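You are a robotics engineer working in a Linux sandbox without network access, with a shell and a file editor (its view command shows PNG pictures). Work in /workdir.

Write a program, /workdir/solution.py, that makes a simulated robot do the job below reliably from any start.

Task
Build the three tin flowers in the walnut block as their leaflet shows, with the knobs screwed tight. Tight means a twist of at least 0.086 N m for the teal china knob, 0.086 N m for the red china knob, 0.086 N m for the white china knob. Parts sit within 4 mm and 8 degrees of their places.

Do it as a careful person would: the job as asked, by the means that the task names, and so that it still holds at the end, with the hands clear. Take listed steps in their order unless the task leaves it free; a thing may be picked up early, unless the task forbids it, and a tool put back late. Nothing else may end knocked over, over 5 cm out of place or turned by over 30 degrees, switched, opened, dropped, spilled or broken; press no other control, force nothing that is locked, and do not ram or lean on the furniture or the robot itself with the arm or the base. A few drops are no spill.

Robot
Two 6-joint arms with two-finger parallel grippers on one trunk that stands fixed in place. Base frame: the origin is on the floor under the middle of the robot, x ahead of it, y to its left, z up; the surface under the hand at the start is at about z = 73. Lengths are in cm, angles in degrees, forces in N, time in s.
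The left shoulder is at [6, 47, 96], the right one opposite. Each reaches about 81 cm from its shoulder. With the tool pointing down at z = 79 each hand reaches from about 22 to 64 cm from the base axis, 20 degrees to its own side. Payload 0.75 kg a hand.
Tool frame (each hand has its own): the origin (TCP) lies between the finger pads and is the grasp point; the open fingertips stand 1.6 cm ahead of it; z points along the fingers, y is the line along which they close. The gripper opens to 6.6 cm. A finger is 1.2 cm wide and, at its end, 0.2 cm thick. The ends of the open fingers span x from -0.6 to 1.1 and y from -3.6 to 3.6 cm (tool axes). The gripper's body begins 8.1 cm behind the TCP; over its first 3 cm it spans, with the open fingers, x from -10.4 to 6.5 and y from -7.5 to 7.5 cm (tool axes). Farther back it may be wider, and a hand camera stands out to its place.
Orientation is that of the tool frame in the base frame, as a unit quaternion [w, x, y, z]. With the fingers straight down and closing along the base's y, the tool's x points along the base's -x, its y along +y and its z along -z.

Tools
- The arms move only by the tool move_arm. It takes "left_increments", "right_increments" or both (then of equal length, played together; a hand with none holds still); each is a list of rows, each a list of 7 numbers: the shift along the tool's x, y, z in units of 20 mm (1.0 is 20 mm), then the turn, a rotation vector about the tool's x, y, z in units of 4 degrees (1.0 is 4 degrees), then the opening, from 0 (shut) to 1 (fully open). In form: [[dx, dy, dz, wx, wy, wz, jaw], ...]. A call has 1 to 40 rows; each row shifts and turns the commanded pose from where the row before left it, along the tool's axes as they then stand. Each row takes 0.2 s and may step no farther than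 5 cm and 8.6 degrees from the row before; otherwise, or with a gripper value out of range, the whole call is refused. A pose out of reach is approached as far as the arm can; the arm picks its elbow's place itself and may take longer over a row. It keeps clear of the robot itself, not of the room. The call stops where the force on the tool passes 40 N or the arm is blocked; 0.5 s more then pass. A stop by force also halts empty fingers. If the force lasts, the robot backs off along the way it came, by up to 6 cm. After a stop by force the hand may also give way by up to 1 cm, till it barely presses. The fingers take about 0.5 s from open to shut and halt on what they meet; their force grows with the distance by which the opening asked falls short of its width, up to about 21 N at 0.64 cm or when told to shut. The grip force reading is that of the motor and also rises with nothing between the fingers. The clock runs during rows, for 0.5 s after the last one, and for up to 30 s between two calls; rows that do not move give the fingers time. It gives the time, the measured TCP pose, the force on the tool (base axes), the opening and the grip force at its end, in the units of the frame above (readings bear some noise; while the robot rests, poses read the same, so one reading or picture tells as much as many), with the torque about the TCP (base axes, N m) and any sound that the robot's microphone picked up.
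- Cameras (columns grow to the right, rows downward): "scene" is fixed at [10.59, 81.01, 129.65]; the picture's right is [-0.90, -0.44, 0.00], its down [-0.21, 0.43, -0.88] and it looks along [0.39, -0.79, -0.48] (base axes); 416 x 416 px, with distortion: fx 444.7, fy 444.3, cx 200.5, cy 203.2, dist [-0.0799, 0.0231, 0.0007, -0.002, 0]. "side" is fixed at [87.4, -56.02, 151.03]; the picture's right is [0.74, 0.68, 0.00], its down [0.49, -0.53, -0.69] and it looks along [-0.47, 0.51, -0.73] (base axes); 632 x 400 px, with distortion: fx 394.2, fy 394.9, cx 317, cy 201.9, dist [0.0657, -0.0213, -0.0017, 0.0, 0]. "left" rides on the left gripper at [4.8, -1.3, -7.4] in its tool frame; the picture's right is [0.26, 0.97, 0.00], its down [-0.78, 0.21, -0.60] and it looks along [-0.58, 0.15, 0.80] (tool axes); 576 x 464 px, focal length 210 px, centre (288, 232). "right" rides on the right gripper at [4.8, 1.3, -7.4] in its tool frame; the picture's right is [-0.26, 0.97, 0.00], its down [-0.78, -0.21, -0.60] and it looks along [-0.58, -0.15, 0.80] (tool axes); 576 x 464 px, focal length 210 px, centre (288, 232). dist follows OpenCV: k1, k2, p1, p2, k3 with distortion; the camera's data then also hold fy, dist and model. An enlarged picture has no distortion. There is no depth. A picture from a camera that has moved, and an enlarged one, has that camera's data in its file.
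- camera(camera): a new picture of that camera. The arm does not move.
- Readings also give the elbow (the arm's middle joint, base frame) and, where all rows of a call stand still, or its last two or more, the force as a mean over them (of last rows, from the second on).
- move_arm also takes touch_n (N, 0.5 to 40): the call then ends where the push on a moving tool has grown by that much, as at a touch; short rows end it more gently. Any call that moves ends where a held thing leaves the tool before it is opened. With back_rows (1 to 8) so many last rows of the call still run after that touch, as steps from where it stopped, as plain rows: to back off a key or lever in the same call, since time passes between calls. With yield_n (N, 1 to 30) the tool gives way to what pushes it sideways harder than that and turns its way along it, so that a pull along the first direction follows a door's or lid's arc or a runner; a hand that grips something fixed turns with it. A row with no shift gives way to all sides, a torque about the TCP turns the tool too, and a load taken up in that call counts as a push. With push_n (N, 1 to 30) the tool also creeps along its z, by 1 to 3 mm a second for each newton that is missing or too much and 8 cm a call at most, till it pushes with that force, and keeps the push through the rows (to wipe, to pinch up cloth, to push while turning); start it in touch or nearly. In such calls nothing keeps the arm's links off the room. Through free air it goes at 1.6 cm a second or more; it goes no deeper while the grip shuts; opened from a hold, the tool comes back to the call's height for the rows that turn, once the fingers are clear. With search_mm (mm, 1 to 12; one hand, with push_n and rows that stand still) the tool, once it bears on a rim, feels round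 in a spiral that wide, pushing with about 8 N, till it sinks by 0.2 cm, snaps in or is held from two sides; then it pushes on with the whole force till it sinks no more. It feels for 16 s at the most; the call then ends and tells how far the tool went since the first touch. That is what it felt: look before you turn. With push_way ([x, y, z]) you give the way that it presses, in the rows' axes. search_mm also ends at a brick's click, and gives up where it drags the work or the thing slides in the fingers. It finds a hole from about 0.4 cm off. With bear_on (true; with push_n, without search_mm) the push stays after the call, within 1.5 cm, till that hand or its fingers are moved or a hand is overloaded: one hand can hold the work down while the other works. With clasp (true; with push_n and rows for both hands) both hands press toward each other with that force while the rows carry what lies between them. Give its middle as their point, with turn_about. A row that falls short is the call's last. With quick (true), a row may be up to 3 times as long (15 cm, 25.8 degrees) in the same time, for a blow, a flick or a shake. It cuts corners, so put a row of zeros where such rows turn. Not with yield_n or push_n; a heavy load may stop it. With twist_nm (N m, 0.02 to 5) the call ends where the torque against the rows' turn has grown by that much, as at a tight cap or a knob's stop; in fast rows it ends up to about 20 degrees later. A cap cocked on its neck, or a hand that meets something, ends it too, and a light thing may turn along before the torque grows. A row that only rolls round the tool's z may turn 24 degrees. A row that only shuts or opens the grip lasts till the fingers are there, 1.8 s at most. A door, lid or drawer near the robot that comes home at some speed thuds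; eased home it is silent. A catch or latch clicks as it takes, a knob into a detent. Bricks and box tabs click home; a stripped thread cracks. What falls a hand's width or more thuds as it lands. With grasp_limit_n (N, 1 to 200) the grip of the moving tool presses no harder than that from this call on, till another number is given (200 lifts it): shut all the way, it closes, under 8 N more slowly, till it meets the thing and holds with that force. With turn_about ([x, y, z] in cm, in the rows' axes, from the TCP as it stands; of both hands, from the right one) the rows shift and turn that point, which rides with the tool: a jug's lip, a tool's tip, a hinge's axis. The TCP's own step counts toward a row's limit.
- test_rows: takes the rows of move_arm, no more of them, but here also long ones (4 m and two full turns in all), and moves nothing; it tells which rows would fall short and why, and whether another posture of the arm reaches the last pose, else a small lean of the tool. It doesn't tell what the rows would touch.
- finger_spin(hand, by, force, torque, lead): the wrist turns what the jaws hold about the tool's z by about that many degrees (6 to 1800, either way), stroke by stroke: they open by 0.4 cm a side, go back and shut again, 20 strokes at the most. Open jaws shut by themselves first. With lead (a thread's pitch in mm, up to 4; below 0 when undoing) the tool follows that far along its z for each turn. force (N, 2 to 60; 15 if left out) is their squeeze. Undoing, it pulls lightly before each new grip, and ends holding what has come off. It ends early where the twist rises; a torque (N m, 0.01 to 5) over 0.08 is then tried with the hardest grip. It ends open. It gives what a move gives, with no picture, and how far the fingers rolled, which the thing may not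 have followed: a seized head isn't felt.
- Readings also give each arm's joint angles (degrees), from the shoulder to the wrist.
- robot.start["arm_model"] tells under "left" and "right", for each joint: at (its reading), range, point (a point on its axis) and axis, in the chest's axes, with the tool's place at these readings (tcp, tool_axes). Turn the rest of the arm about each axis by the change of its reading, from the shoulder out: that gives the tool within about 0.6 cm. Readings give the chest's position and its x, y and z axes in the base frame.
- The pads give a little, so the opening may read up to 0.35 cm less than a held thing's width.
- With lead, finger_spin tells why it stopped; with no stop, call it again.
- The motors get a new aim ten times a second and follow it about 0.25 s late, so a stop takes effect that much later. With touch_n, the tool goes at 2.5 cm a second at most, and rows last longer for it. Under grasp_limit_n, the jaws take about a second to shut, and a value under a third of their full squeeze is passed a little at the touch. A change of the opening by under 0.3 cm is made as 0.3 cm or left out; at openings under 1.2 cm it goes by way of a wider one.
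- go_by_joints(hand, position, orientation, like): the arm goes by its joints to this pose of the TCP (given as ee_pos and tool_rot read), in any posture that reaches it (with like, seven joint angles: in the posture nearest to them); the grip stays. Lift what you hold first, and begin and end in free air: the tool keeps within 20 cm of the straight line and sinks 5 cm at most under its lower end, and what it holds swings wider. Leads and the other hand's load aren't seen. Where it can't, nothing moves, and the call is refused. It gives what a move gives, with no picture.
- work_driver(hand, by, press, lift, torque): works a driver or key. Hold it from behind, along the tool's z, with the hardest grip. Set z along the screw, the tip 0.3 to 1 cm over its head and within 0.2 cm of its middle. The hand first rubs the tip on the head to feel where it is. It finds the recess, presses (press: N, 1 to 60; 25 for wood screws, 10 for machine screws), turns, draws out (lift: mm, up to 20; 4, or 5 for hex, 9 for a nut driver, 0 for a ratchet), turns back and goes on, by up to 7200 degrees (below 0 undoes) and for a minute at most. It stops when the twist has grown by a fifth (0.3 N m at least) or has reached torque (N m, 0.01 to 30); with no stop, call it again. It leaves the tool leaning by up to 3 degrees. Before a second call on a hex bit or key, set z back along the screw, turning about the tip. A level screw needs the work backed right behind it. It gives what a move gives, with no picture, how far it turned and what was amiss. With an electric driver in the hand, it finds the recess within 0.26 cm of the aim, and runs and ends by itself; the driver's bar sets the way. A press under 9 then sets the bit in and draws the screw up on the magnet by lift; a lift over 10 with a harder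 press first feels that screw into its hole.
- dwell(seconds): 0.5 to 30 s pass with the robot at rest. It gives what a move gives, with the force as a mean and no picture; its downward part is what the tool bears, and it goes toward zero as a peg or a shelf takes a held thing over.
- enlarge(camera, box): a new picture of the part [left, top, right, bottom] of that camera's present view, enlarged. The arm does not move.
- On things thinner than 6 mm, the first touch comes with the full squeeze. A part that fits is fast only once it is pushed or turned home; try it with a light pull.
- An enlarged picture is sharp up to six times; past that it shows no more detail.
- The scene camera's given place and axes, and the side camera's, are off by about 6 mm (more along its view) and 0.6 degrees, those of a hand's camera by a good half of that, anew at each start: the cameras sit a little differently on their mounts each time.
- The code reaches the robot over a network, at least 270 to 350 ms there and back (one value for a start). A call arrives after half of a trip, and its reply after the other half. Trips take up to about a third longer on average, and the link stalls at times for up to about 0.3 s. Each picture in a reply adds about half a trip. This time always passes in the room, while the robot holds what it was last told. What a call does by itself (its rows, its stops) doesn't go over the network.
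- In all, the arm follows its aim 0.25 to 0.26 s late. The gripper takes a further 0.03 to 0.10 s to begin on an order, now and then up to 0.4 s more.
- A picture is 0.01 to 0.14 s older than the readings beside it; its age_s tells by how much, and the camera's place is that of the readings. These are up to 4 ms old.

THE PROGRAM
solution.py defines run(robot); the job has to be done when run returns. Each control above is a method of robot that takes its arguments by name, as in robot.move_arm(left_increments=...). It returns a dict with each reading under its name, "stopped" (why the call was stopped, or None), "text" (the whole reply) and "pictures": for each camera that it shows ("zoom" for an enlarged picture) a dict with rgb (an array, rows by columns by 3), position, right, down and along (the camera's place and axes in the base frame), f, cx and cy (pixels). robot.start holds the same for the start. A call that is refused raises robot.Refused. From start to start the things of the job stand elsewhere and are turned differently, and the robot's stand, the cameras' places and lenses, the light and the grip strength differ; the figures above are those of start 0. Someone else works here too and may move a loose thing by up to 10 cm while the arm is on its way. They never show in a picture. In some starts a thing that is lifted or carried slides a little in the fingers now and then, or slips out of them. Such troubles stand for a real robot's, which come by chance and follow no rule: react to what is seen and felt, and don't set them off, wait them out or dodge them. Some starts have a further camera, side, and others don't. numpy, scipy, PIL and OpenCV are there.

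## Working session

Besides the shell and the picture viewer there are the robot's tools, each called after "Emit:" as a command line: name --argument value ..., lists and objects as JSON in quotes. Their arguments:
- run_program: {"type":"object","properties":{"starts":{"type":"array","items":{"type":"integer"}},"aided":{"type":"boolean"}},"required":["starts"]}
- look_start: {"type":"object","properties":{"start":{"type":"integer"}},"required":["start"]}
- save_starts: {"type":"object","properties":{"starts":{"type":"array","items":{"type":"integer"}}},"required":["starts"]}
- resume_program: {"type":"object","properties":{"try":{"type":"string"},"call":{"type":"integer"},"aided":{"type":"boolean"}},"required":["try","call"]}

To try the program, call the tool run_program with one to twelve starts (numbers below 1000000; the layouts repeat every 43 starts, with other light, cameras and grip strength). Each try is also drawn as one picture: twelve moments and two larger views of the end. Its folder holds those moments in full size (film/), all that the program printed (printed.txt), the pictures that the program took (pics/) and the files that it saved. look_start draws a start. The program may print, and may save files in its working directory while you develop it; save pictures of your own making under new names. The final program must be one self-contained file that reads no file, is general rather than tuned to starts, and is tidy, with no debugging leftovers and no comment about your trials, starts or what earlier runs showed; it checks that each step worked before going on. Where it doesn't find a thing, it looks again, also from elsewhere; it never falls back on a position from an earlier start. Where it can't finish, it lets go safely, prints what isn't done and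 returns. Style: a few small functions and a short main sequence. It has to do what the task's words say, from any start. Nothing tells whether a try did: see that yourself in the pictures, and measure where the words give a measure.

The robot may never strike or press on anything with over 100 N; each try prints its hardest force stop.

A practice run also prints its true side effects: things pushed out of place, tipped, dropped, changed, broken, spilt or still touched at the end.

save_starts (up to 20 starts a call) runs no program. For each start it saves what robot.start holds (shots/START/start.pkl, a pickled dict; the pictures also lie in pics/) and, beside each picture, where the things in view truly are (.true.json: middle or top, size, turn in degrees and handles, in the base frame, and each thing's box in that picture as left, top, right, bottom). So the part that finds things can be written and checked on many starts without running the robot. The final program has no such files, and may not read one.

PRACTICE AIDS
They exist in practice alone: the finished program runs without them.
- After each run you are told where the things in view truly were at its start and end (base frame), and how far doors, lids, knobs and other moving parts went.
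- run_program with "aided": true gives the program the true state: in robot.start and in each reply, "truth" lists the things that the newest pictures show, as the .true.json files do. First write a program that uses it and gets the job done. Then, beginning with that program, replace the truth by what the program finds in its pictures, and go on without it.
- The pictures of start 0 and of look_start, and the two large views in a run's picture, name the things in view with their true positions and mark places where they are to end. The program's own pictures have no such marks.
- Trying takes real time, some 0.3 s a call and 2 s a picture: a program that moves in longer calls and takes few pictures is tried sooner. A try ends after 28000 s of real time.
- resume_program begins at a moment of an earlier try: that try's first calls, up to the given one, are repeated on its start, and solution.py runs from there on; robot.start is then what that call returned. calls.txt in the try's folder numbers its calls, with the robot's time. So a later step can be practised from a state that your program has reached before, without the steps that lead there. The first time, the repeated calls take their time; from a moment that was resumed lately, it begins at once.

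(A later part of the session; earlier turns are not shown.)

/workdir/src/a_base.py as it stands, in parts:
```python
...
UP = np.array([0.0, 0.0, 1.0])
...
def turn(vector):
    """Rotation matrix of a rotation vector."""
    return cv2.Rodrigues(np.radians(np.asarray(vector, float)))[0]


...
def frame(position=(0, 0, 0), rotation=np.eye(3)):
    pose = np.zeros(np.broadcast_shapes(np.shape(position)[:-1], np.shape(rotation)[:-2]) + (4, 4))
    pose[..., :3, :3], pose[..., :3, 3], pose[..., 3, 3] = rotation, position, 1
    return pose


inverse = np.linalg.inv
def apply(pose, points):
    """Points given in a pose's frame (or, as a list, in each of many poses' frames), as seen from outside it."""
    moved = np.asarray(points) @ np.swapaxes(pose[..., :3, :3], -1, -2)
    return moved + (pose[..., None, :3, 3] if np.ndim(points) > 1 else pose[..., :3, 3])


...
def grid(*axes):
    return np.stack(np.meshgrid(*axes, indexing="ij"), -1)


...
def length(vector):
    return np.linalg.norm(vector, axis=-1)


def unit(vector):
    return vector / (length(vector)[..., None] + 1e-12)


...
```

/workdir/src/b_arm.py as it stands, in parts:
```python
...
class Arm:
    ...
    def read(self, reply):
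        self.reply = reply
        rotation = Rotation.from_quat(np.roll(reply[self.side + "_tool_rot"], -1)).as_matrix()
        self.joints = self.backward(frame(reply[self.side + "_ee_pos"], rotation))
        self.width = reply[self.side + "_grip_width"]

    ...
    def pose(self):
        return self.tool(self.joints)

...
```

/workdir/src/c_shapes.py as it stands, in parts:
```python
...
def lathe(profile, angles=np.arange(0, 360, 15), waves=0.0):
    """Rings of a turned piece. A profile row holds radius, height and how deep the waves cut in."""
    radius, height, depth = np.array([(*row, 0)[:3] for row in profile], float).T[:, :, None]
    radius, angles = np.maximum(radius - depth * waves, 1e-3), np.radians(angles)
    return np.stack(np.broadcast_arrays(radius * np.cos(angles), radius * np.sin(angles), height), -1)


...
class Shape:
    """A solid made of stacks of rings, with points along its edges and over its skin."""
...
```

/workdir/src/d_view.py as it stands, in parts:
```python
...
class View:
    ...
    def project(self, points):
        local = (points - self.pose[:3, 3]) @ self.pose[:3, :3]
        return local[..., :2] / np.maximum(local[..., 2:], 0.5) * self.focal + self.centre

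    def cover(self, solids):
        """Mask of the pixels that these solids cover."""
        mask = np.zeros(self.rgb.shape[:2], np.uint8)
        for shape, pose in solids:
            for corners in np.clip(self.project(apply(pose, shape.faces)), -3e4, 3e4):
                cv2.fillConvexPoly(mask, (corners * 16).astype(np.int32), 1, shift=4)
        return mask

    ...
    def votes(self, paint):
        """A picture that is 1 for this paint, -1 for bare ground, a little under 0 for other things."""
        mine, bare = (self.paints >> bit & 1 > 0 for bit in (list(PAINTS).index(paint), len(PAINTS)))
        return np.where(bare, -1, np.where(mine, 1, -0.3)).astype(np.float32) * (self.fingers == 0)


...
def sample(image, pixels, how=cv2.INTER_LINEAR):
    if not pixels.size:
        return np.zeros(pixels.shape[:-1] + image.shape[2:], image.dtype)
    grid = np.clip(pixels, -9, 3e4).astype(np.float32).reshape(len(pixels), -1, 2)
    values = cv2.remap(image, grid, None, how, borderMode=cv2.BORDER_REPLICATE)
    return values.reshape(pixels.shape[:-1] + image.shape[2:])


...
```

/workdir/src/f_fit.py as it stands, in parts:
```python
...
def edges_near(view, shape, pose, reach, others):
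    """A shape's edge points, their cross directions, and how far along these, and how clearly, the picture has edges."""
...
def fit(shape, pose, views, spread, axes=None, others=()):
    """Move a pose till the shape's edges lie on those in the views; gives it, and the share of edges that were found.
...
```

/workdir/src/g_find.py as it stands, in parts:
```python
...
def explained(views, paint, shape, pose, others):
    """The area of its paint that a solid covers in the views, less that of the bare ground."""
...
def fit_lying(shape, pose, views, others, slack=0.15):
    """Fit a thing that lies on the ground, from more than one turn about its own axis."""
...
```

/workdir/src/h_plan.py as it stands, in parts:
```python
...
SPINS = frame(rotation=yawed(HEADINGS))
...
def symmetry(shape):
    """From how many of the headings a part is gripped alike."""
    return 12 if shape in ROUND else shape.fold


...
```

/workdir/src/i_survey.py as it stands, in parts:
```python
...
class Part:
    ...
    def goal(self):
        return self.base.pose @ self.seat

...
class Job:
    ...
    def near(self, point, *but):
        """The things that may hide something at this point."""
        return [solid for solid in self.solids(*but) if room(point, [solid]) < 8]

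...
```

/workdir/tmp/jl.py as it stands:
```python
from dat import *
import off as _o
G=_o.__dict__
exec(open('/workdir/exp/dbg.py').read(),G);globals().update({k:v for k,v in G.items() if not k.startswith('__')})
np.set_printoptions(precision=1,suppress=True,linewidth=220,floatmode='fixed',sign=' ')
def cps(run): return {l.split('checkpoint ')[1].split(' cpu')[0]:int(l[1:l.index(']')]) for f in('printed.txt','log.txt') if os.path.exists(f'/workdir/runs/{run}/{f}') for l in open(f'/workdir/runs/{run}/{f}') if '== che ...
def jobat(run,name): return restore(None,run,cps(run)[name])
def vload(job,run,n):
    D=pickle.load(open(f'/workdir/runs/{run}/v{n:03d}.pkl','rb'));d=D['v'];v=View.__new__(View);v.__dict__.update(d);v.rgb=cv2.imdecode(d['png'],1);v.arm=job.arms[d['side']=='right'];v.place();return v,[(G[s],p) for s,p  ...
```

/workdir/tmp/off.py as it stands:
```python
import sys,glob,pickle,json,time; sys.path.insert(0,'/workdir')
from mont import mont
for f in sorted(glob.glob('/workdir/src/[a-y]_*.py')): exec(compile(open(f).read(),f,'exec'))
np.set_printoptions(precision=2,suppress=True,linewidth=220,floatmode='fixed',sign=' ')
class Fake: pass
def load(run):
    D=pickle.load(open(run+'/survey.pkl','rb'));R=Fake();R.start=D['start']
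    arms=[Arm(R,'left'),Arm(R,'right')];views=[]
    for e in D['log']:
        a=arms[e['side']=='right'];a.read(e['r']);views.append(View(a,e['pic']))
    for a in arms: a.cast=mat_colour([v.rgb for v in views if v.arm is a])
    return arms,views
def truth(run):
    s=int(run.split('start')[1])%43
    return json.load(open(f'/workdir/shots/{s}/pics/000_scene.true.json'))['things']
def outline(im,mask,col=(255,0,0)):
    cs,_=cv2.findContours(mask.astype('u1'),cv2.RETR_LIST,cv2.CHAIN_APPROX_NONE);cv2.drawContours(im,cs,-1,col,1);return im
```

```bash
cd /workdir && grep stopped runs/026_start3/log.txt | cut -c120-; grep -v 'refit\|   at\|sits\|home\|seat\|   width\|seen' runs/023_start0/printed.txt | cut -c1-170 | sed 's/flower.s //' | head -150
```

```text
ed one lag 0.00 M -0.1 w 2.4 F 33.1 j6 97.5 [ 0.07 -0.01  0.14] 
d one lag 0.00 M -0.01 w 2.44 F 32.3 j6 9.1 [-0.03 -0.    0.05] 
ed one lag 0.00 M -0.1 w 2.48 F 7.0 j6 21.7 [-0.01  0.01  0.18] 
ed one lag 0.00 M -0.09 w 2.48 F 7.5 j6 23.4 [-0.02 -0.01  0.17] 
[138] survey: block [ 3.57 -0.04 -0.02] -89.90 missing () tilted ((middle spindle 90) (tall flower's spindle 90) (brass tin 37)) 
[138] == checkpoint survey cpu 27 
[138] pick white knob right [-7.3  -9.51 -0.04] tilt 0.03 lean 0.00 az 210 
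[150] set down white knob [  6.6 -19.2   0. ] 0.00 0.00 
[154] pick teal knob right [ -7.91 -16.93  -0.04] tilt 0.04 lean 0.00 az 210 
[166] set down teal knob [-11.4 -21.6   0. ] 0.00 0.00 
[170] drag left 7 8 (0 1 2) 
[184] == checkpoint block cpu 31 
[184] fetch short stem ((left 0.05 0.23 0.42) (right inf 0.00 inf)) 
[184] pick short stem left [11.96 18.01 -0.  ] tilt 0.03 lean -15.00 az 315 
Trouble: stopped in row 5 (left hand): the held thing left the tool; the commanded pose is now the measured one
[331] survey: block [-10.04  -2.57  -0.01] -88.88 missing () tilted ((short stem 95) (middle spindle 90) (tall flower's spindle 90) (brass tin 37)) 
[331] fetch short stem ((left 4.26 0.23 inf) (right inf 0.00 inf)) 
[331] pick short stem left [12.87 20.67  1.15] tilt 95.17 lean 90.00 az 255 
Trouble: the fingers did not close on the part as they should
[480] survey: block [-10.03  -2.55  -0.01] -88.80 missing () tilted ((short stem 109) (middle spindle 90) (tall flower's spindle 90) (brass tin 37)) 
[480] fetch short stem ((left 0.25 0.22 inf) (right inf 0.00 inf)) 
[480] pick short stem left [11.06 16.91  2.92] tilt 109.11 lean -105.00 az 75 
[492] set down short stem [0.6 1.2 0. ] -90.00 13.44 
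[634] survey: block [-10.03  -2.55  -0.01] -88.87 missing () tilted ((short stem 90) (middle spindle 90) (tall flower's spindle 90) (brass tin 37)) 
[634] fetch short stem ((left 0.77 0.22 inf) (right 0.76 0.00 5.73)) 
[634] pick short stem right [2.37 4.45 0.57] tilt 89.92 lean -52.50 az 240 
Trouble: the short stem is not where it was
[777] survey: block [-10.02  -2.58  -0.  ] -88.80 missing () tilted ((short stem 89) (middle spindle 90) (tall flower's spindle 90) (brass tin 37)) 
[777] fetch short stem ((left 0.71 0.23 inf) (right 1.40 0.00 4.49)) 
[777] pick short stem right [ 3.89 10.42  0.48] tilt 89.39 lean -52.50 az 90 
[794]    engage [-2.43 -0.02  2.01] [-2.42 -0.01  2.01] (-2.80 -7.20 4.80) 0.47 
[804]    engage [-1.09  0.09  2.  ] [-1.08  0.11  2.  ] (-3.30 -7.00 4.80) 0.47 
[814]    engage [-2.19  0.2   1.97] [-2.18  0.21  1.96] (-3.50 -9.80 4.50) 0.47 
[824]    engage [-2.29 -0.11  1.97] [-2.3  -0.09  1.97] (-1.70 -7.30 3.10) 0.47 
Trouble: the short stem does not go on
[826] set down short stem [  1.8 -12.    0. ] 0.00 2.27 
[969] survey: block [-10.03  -2.54  -0.01] -88.88 missing () tilted ((middle spindle 90) (tall flower's spindle 90) (brass tin 37)) 
[969] fetch short stem ((left 1.76 0.23 2.91) (right 0.00 0.00 0.00)) 
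[969] pick short stem right [  1.79 -12.02   0.  ] tilt 0.10 lean 0.00 az 210 
[983]    engage [ 0.02 -0.03  0.65] [-0.02  0.01 -0.78] (-0.40 -0.80 -2.40) 0.50 
[987] == checkpoint short stem cpu 173 
[987] fetch middle stem ((left 0.00 0.00 0.00) (right inf 0.05 inf)) 
[987] pick middle stem left [11.98 31.01 -0.  ] tilt 0.02 lean 0.00 az 285 
[1004]    engage [-0.01  0.05  0.5 ] [ 0.02 -0.05 -0.78] (-0.10 -1.30 -1.60) 0.50 
[1008] == checkpoint middle stem cpu 176 
[1008] fetch tall stem ((left 0.00 0.00 0.00) (right inf 0.00 inf)) 
[1008] pick tall stem left [12.   24.52 -0.  ] tilt 0.06 lean 0.00 az 0 
[1029]    engage [-0.03  0.13  0.35] [ 0.16 -0.28 -0.09] (-4.00 6.80 0.80) 0.50 
[1037]    engage [-0.04 -0.04  0.66] [-0.12  0.06 -0.98] (-4.60 8.90 -4.50) 0.49 
[1041] == checkpoint tall stem cpu 178 
[1041] fetch short leaf sleeve ((left 0.00 1.63 5.25) (right inf 0.00 inf)) 
[1041] pick short leaf sleeve left [-5.21 30.42  0.03] tilt 0.03 lean -7.50 az 345 
[1052] set down short leaf sleeve [0.6 1.2 0. ] 0.00 0.15 
[1056] fetch short leaf sleeve ((left 0.00 1.63 3.38) (right inf 0.00 inf)) 
[1056] pick short leaf sleeve left [ 8.39 36.41  0.03] tilt 0.11 lean 45.00 az 225 
[1071]    engage [0.04 0.02 0.56] [-0.02 -0.08 -0.62] (3.30 -12.20 -0.20) 1.49 
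[1075] == checkpoint short leaf sleeve cpu 185 
[1075] fetch middle leaf sleeve ((left 0.00 0.00 0.00) (right inf 0.74 inf)) 
[1075] pick middle leaf sleeve left [-14.81  24.62   0.03] tilt 0.11 lean 0.00 az 15 
[1093]    engage [-0.01 -0.01  0.59] [ 0.04 -0.02 -0.67] (-5.20 9.50 -4.00) 1.48 
[1097] == checkpoint middle leaf sleeve cpu 187 
[1097] fetch tall leaf sleeve ((left 0.18 0.80 1.71) (right 0.29 0.80 2.66)) 
[1097] pick tall leaf sleeve left [0.78 1.14 0.  ] tilt 0.00 lean 30.00 az 150 
[1115]    engage [-0.01  0.03  0.58] [-0.04  0.04 -0.77] (-1.70 2.50 -1.60) 1.49 
[1119] == checkpoint tall leaf sleeve cpu 190 
[1119] fetch middle spindle ((left 0.00 0.00 inf) (right inf 0.05 inf)) 
[1119] pick middle spindle left [15.14 43.29 -0.23] tilt 89.63 lean -90.00 az 285 
[1128] set down middle spindle [12.6 43.2 -1.2] -90.00 10.11 
[1259] survey: block [-10.03  -2.57  -0.01] -88.87 missing () tilted ((middle spindle 90) (tall flower's spindle 90) (brass tin 37)) 
[1259] fetch middle spindle ((left 0.12 0.00 inf) (right inf 0.05 inf)) 
[1259] pick middle spindle left [11.16 43.16 -0.19] tilt 89.81 lean 90.00 az 135 
[1268] set down middle spindle [11.4 43.2 -1.2] 90.00 10.35 
[1398] survey: block [-10.03  -2.55  -0.  ] -88.80 missing () tilted ((middle spindle 90) (tall flower's spindle 90) (brass tin 37)) 
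[1398] fetch middle spindle ((left 0.05 0.00 3.97) (right inf 0.05 inf)) 
[1398] pick middle spindle left [13.19 42.82 -0.23] tilt 90.10 lean -45.00 az 285 
[1412]    engage [0.03 0.01 0.64] [-0.1   0.12 -0.8 ] (-0.90 3.60 -3.00) 1.80 
[1416] == checkpoint middle spindle cpu 240 
[1416] fetch tall spindle ((left 0.63 0.04 inf) (right inf 0.00 inf)) 
[1416] pick tall spindle left [16.77 29.24 -0.24] tilt 89.72 lean -105.00 az 60 
[1424] set down tall spindle [11.4 42.  -1.2] -90.00 10.31 
[1538] survey: block [-10.04  -2.55  -0.01] -88.83 missing () tilted ((tall spindle 90) (brass tin 37)) 
[1538] fetch tall spindle ((left 0.09 0.04 4.27) (right inf 0.00 inf)) 
[1538] pick tall spindle left [14.61 41.78 -0.2 ] tilt 89.94 lean 52.50 az 150 
Trouble: stopped in row 3 (left hand): the held thing left the tool; the commanded pose is now the measured one
[1671] survey: block [-10.02  -2.57  -0.  ] -88.89 missing () tilted ((tall spindle 90) (brass tin 37)) 
[1671] fetch tall spindle ((left 0.22 0.04 inf) (right inf 0.00 inf)) 
[1671] pick tall spindle left [13.63 45.46 -0.18] tilt 89.86 lean 90.00 az 255 
[1683] set down tall spindle [12.6 45.6 -1.2] 90.00 10.29 
[1807] survey: block [-10.03  -2.56  -0.  ] -88.78 missing () tilted ((tall spindle 90) (brass tin 37)) 
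[1807] fetch tall spindle ((left 0.01 0.04 inf) (right inf 0.00 inf)) 
[1807] pick tall spindle left [ 9.8  44.12 -0.16] tilt 89.75 lean -90.00 az 300 
[1817] set down tall spindle [10.2 44.4 -1.2] -90.00 10.00 
[1936] survey: block [-10.03  -2.55  -0.01] -88.81 missing () tilted ((tall spindle 90) (brass tin 36)) 
[1936] fetch tall spindle ((left 0.02 0.05 4.69) (right inf 0.00 inf)) 
[1936] pick tall spindle left [13.42 44.74 -0.19] tilt 90.14 lean -52.50 az 60 
Trouble: the fingers did not close on the part as they should
[2068] survey: block [-10.03  -2.57  -0.01] -88.84 missing () tilted ((tall spindle 90) (brass tin 37)) 
[2068] fetch tall spindle ((left 0.16 0.04 inf) (right inf 0.00 inf)) 
[2068] pick tall spindle left [ 9.79 45.16 -0.22] tilt 89.87 lean 90.00 az 240 
[2077] set down tall spindle [10.2 45.6 -1.2] 90.00 10.25 
[2205] survey: block [-10.03  -2.55  -0.  ] -88.80 missing () tilted ((tall spindle 90) (brass tin 37)) 
[2205] fetch tall spindle ((left 0.15 0.04 3.90) (right inf 0.00 inf)) 
[2205] pick tall spindle left [13.22 44.1  -0.2 ] tilt 89.87 lean -45.00 az 225 
[2224]    engage [-0.04 -0.04  0.39] [-0.04 -0.16 -0.82] (1.50 -4.30 -0.10) 1.69 
[2228] == checkpoint tall spindle cpu 382 
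[2228] fetch brass tin ((left inf 1.70 inf) (right 0.22 0.00 1.59)) 
[2228] pick brass tin right [ 16.78 -27.03  -0.22] tilt 36.75 lean 37.50 az 210 
[2247]    engage [-0.    0.06  0.55] [-0.07 -0.01 -0.78] (-0.40 -0.50 -1.20) 5.35 
[2251] == checkpoint brass tin cpu 384 
[2251] fetch copper tin ((left inf 0.00 inf) (right 0.00 0.04 0.09)) 
[2251] pick copper tin right [  5.81 -33.71  -0.  ] tilt 0.09 lean -7.50 az 30 
[2265]    engage [-0.04 -0.02  0.51] [ 0.05 -0.04 -0.52] (-4.20 -6.30 -1.50) 5.51 
[2269] == checkpoint copper tin cpu 386 
[2269] fetch silver tin ((left inf 0.04 inf) (right 0.00 0.00 0.00)) 
[2269] pick silver tin right [ -2.4  -23.63   0.  ] tilt 0.01 lean 0.00 az 210 
[2285]    engage [-0.04 -0.03  0.45] [-0.04 -0.01 -0.51] (-0.10 0.00 -1.50) 5.51 
[2289] == checkpoint silver tin cpu 388 
[2289] fetch short pinion ((left inf 4.11 inf) (right 1.56 1.46 3.27)) 
[2289] pick short pinion right [ 10.18 -40.52  -1.2 ] tilt 0.04 lean -7.50 az 210 
[2309]    engage [ 0.   -0.06  0.45] [-0.    0.03 -0.74] (-5.50 -5.60 -3.40) 1.48 
[2313] == checkpoint short pinion cpu 392 
[2313] fetch middle pinion ((left inf 1.82 inf) (right 1.67 2.08 3.75)) 
[2313] pick middle pinion right [ -3.   -36.     0.04] tilt 0.01 lean 0.00 az 30 
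Trouble: stopped in row 7 (right hand): the force on the tool passed its limit at 40 N (the readings are from after the stop); the commanded pose is now the measured one
[2334] set down middle pinion [ -3.  -32.4   0. ] 0.00 0.00 
[2433] survey: block [-10.02  -2.58  -0.  ] -88.78 missing () tilted () 
[2433] fetch middle pinion ((left inf 1.82 inf) (right 1.56 2.10 3.86)) 
[2433] pick middle pinion right [ -3.04 -32.43   0.03] tilt 0.01 lean 0.00 az 210 
[2447]    engage [ 0.03 -0.    0.41] [ 0.03  0.06 -0.78] (-12.70 -22.20 -6.20) 1.46 
[2451] == checkpoint middle pinion cpu 413 
[2451] fetch tall pinion ((left inf 1.68 inf) (right 2.86 1.63 4.93)) 
[2451] pick tall pinion right [ 15.8  -13.33   0.02] tilt 0.05 lean -15.00 az 150 
[2471]    engage [-0.12 -0.04  0.31] [-0.06  0.05 -0.81] (4.30 10.10 1.40) 1.48 
[2475] == checkpoint tall pinion cpu 417 
[2475] fetch white knob ((left inf 2.53 inf) (right 0.00 0.00 0.00)) 
[2475] pick white knob right [  6.48 -19.28  -0.02] tilt 0.06 lean 0.00 az 285 
[2492]    engage [-0.04 -0.    0.64] [ 0.05  0.12 -0.52] (-0.60 -0.60 3.50) 2.50 
[2496] == checkpoint white knob cpu 419 
[2496] fetch teal knob ((left inf 0.00 inf) (right 0.00 0.04 0.09)) 
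[2496] pick teal knob right [-11.53 -21.68   0.  ] tilt 0.01 lean -7.50 az 315 
[2510]    engage [-0.05  0.02  0.43] [-0.04  0.03 -0.37] (-3.00 -3.70 -0.60) 2.48 
[2514] == checkpoint teal knob cpu 421 
[2514] fetch red knob ((left inf 0.04 inf) (right 0.00 0.00 0.00)) 
[2514] pick red knob right [  2.12 -41.01  -1.22] tilt 0.02 lean 0.00 az 210 
[2535]    engage [0.07 0.02 0.83] [-0.01  0.07 -0.46] (-6.20 -10.50 -3.50) 2.48 
[2539] == checkpoint red knob cpu 422 
[2540] == checkpoint end cpu 422 
```

```bash
cd /workdir && grep -A3 'pick.*spindle' runs/023_start0/printed.txt | grep 'seen\|pick' | cut -c1-150
```

```text
[1119] pick middle flower's spindle left [15.14 43.29 -0.23] tilt 89.63 lean -90.00 az 285 
[1121]    seen 0.84 d[ 0.03 -0.03  0.03] r[-0.1  0.  13.4]  #57
[1259] pick middle flower's spindle left [11.16 43.16 -0.19] tilt 89.81 lean 90.00 az 135 
[1261]    seen 0.80 d[ 0.01 -0.01 -0.  ] r[ 0.  -0.2 -0.1]  #59
[1398] pick middle flower's spindle left [13.19 42.82 -0.23] tilt 90.10 lean -45.00 az 285 
[1400]    seen 0.87 d[-0.07  0.06  0.07] r[-0.1  0.1 13.8]  #61
[1416] pick tall flower's spindle left [16.77 29.24 -0.24] tilt 89.72 lean -105.00 az 60 
[1418]    seen 0.81 d[0.03 0.01 0.01] r[ 0.3 -0.3  0.1]  #66
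[1538] pick tall flower's spindle left [14.61 41.78 -0.2 ] tilt 89.94 lean 52.50 az 150 
[1540]    seen 0.83 d[0.03 0.02 0.02] r[-0.1  0.7  1.5]  #68
[1671] pick tall flower's spindle left [13.63 45.46 -0.18] tilt 89.86 lean 90.00 az 255 
[1673]    seen 0.83 d[ 0.01 -0.04  0.12] r[ 1.9 -0.3 -0.1]  #69
[1807] pick tall flower's spindle left [ 9.8  44.12 -0.16] tilt 89.75 lean -90.00 az 300 
[1809]    seen 0.85 d[ 0.06  0.02 -0.02] r[ 0.4  0.1 15. ]  #71
[1936] pick tall flower's spindle left [13.42 44.74 -0.19] tilt 90.14 lean -52.50 az 60 
[1938]    seen 0.85 d[-0.09 -0.02  0.07] r[-0.1  0.1 -1.8]  #73
[2068] pick tall flower's spindle left [ 9.79 45.16 -0.22] tilt 89.87 lean 90.00 az 240 
[2070]    seen 0.80 d[-0.01  0.01  0.13] r[ 0.9 -0.7 14.1]  #74
[2205] pick tall flower's spindle left [13.22 44.1  -0.2 ] tilt 89.87 lean -45.00 az 225 
[2207]    seen 0.84 d[-0.09  0.08  0.09] r[ 0.   0.  15.9]  #76
```

```bash
cd /workdir && python3 - <<'E'
import pickle,cv2,numpy as np
ims=[]
for n in(57,59,61,66,68,69,73,76,75):
    D=pickle.load(open(f'runs/023_start0/v{n:03d}.pkl','rb'));im=cv2.imdecode(D['v']['png'],1)[...,::-1];im=np.clip((im/255.)**.7*290,0,255).astype('u1');ims.append(cv2.resize(im,(480,387),interpolation=cv2.INTER_AREA))
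cv2.imwrite('tmp/m.png',np.vstack([np.hstack(ims[i:i+3]) for i in(0,3,6)]))
E
```

```text
(no output)
```

View /workdir/tmp/m.png

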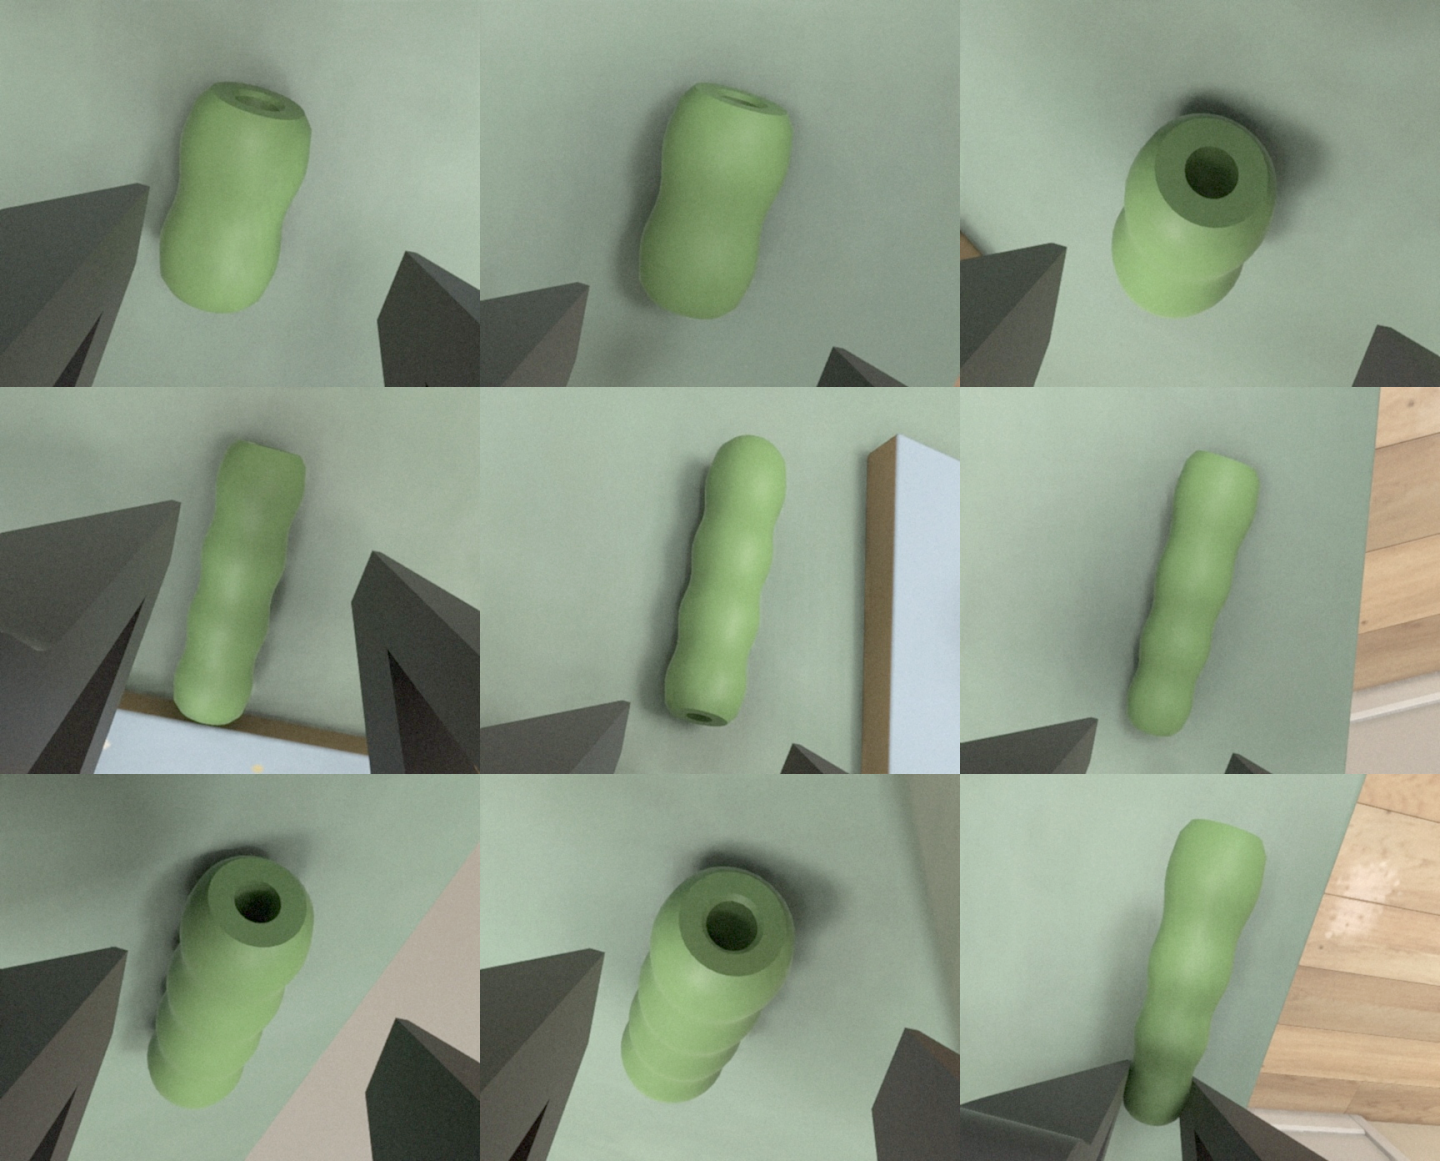

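```bash
cd /workdir/tmp && export OMP_NUM_THREADS=1 && cat > e1.py <<'E'
from jl import *
np.set_printoptions(precision=2)
run='023_start0';job=jobat(run,'block')
for n in(57,59,61,66,68,69,71,73,74,76):
    v,((s,P),)=vload(job,run,n);F=P@frame(UP*s.height,turn([180,0,0]));out=[]
    for Q in(P,F):
        Q,q=fit_lying(s,Q,[v],[]);ring=Shape(lathe([(.335,.1),(.45,0),(.7,0)]),crease=.85)
        pts,ac,pl,cl,no=edges_near(v,ring,Q,.15,[(s,Q)]);loc=apply(inverse(Q),pts);m=np.abs(length(loc[:,:2])-.45)<.02
        a=(cl/(1+(pl/(2*no[:,None]))**2)**2).max(1)
        out.append(f'q {q:.3f} facing {-unit(v.pose[:3,3]-Q[:3,3])@Q[:3,2]:.2f} ring {a[m].mean() if m.any() else 0:.2f} n{m.sum()}')
    print(n,*out,sep='   ')
E
python3 e1.py
cat > e2.py <<'E'
from jl import *
import re
np.set_printoptions(precision=2)
for run in('023_start3','023_start1'):
  L=open(f'/workdir/runs/{run}/printed.txt').read().split('\n');names=[p.name for p in jobat(run,'block').parts]
  for i,l in enumerate(L):
    if '== checkpoint' in l and (nm:=l.split('checkpoint ')[1].split(' cpu')[0]) in names:
        job=jobat(run,nm);part=[p for p in job.parts if p.name==nm][0];ns=[int(x.split('#')[1]) for x in L[:i] if '#' in x][-2:];out=[]
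        for n in ns:
            v,fits=vload(job,run,n);others=job.near(part.goal[:3,3],part)
            if n==ns[0]: others=others+vload(job,run,n-1)[1]
            P,q=max((fit(part.shape,part.goal@s,[v],[.07,.07,.15,1,1,7],others=others) for s in SPINS[:24//symmetry(part.shape) if part.shape.fold!=4 else 1]),key=lambda r:r[1])
            cov=(v.cover([(part.shape,P)])>v.cover(others))&(v.fingers==0)
            out.append(f'q {q:.2f} votes {v.votes(part.paint)[cov].mean():5.2f} expl {explained([v],part.paint,part.shape,P,others):5.1f} n {cov.sum():6d}')
        print(f'{nm:30s}',*out,sep='  |  ')
E
python3 e2.py 2>&1 | grep -v Warn
```

```text
57   q 0.841 facing -0.48 ring 0.00 n0   q 0.819 facing 0.27 ring 0.63 n29
59   q 0.797 facing 0.16 ring 0.72 n26   q 0.802 facing -0.39 ring 0.00 n0
61   q 0.870 facing -0.92 ring 0.00 n0   q 0.766 facing 0.88 ring 0.33 n38
66   q 0.803 facing -0.43 ring 0.00 n0   q 0.798 facing 0.01 ring 0.81 n26
68   q 0.826 facing -0.61 ring 0.00 n0   q 0.789 facing 0.26 ring 0.49 n28
69   q 0.810 facing -0.05 ring 0.00 n0   q 0.811 facing -0.41 ring 0.00 n0
71   q 0.836 facing -0.63 ring 0.00 n0   q 0.773 facing 0.28 ring 0.37 n29
73   q 0.849 facing -0.92 ring 0.00 n0   q 0.777 facing 0.82 ring 0.36 n37
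74   q 0.793 facing -0.07 ring 0.00 n0   q 0.787 facing -0.41 ring 0.00 n0
76   q 0.840 facing -0.95 ring 0.00 n0   q 0.787 facing 0.90 ring 0.34 n38
  out.append(f'q {q:.2f} votes {v.votes(part.paint)[cov].mean():5.2f} expl {explained([v],part.paint,part.shape,P,others):5.1f} n {cov.sum():6d}')
  ret = ret.dtype.type(ret / rcount)
short stem                      |  q 0.28 votes   nan expl   0.0 n      0  |  q 0.85 votes   nan expl   0.0 n      0
middle stem                     |  q 0.35 votes   nan expl   0.0 n      0  |  q 0.81 votes  0.82 expl   0.2 n   1089
tall stem                       |  q 0.38 votes   nan expl   0.0 n      0  |  q 0.83 votes  0.85 expl   0.2 n   1097
short flower's leaf sleeve      |  q 0.22 votes   nan expl   0.0 n      0  |  q 0.83 votes   nan expl   0.0 n      0
middle flower's leaf sleeve     |  q 0.31 votes   nan expl   0.0 n      0  |  q 0.78 votes   nan expl   0.0 n      0
tall flower's leaf sleeve       |  q 0.17 votes   nan expl   0.0 n      0  |  q 0.79 votes   nan expl   0.0 n      0
middle flower's spindle         |  q 0.33 votes   nan expl   0.0 n      0  |  q 0.80 votes  0.86 expl   0.0 n    508
tall flower's spindle           |  q 0.38 votes   nan expl   0.0 n      0  |  q 0.78 votes  0.85 expl   0.1 n   1098
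brass tin                       |  q 0.22 votes -0.41 expl  -0.0 n     62  |  q 0.89 votes  0.96 expl   0.6 n   2192
copper tin                      |  q 0.16 votes -0.98 expl  -2.1 n   3407  |  q 0.88 votes  0.99 expl   7.5 n  24871
silver tin                      |  q 0.23 votes -0.90 expl  -2.6 n   5184  |  q 0.83 votes  0.83 expl   9.3 n  36079
short flower's pinion           |  q 0.26 votes   nan expl   0.0 n      0  |  q 0.83 votes   nan expl   0.0 n      0
middle flower's pinion          |  q 0.14 votes   nan expl   0.0 n      0  |  q 0.85 votes   nan expl   0.0 n      0
tall flower's pinion            |  q 0.21 votes   nan expl   0.0 n      0  |  q 0.84 votes   nan expl   0.0 n      0
white knob                      |  q 0.30 votes   nan expl   0.0 n      0  |  q 0.91 votes   nan expl   0.0 n      0
teal knob                       |  q 0.32 votes   nan expl   0.0 n      0  |  q 0.93 votes   nan expl   0.0 n      0
red knob                        |  q 0.28 votes   nan expl   0.0 n      0  |  q 0.87 votes   nan expl   0.0 n      0
short stem                      |  q 0.40 votes   nan expl   0.0 n      0  |  q 0.79 votes   nan expl   0.0 n      0
middle stem                     |  q 0.37 votes   nan expl   0.0 n      0  |  q 0.86 votes   nan expl   0.0 n      0
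tall stem                       |  q 0.42 votes   nan expl   0.0 n      0  |  q 0.81 votes   nan expl   0.0 n      0
short flower's leaf sleeve      |  q 0.25 votes   nan expl   0.0 n      0  |  q 0.78 votes   nan expl   0.0 n      0
middle flower's leaf sleeve     |  q 0.20 votes -0.62 expl  -0.1 n    211  |  q 0.79 votes  0.85 expl   2.1 n  14489
tall flower's leaf sleeve       |  q 0.22 votes   nan expl   0.0 n      0  |  q 0.77 votes   nan expl   0.0 n      0
middle flower's spindle         |  q 0.29 votes   nan expl   0.0 n      0  |  q 0.82 votes   nan expl   0.0 n      0
tall flower's spindle           |  q 0.27 votes   nan expl   0.0 n      0  |  q 0.73 votes   nan expl   0.0 n      0
brass tin                       |  q 0.20 votes -0.95 expl  -2.4 n   2522  |  q 0.84 votes  0.98 expl   2.7 n   8184
copper tin                      |  q 0.24 votes -0.94 expl  -4.0 n   8836  |  q 0.88 votes  0.97 expl   9.9 n  34319
silver tin                      |  q 0.26 votes -0.92 expl  -3.3 n   6441  |  q 0.84 votes  0.75 expl   6.6 n  29380
short flower's pinion           |  q 0.21 votes   nan expl   0.0 n      0  |  q 0.82 votes   nan expl   0.0 n      0
middle flower's pinion          |  q 0.25 votes   nan expl   0.0 n      0  |  q 0.80 votes   nan expl   0.0 n      0
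tall flower's pinion            |  q 0.11 votes   nan expl   0.0 n      0  |  q 0.84 votes   nan expl   0.0 n      0
white knob                      |  q 0.31 votes   nan expl   0.0 n      0  |  q 0.86 votes  0.88 expl   0.0 n    275
teal knob                       |  q 0.30 votes   nan expl   0.0 n      0  |  q 0.87 votes   nan expl   0.0 n      0
red knob                        |  q 0.34 votes   nan expl   0.0 n      0  |  q 0.86 votes   nan expl   0.0 n      0
```

```bash
cd /workdir/tmp && export OMP_NUM_THREADS=1 && cat > e3.py <<'E'
from jl import *
np.set_printoptions(precision=2)
run='023_start0';job=jobat(run,'block');ims=[]
for n in(57,59,61,68,71,73,76,66):
    v,((s,P),)=vload(job,run,n);F=P@frame(UP*s.height,turn([180,0,0]))
    Q=max((P,F),key=lambda Q:-unit(v.pose[:3,3]-Q[:3,3])@Q[:3,2])
    g=grid(np.linspace(-.8,.8,320),np.linspace(-.8,.8,320),[0])[:,:,0];im=sample(v.rgb.astype('f4'),v.project(apply(Q,g.reshape(-1,3))).reshape(320,320,2),cv2.INTER_CUBIC)
    im=np.clip(im/np.percentile(im[60:260,60:260],97)*240,0,255).astype('u1').copy()
    for r in(.335,.45,.7):
        for a in np.arange(0,6.28,.3): cv2.circle(im,(int(160+200*r*np.cos(a)),int(160+200*r*np.sin(a))),1,(255,0,255),-1)
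    ims.append(im)
cv2.imwrite('m.png',np.vstack([np.hstack(ims[:4]),np.hstack(ims[4:])])[...,::-1])
E
python3 e3.py
```

```text
(no output)
```

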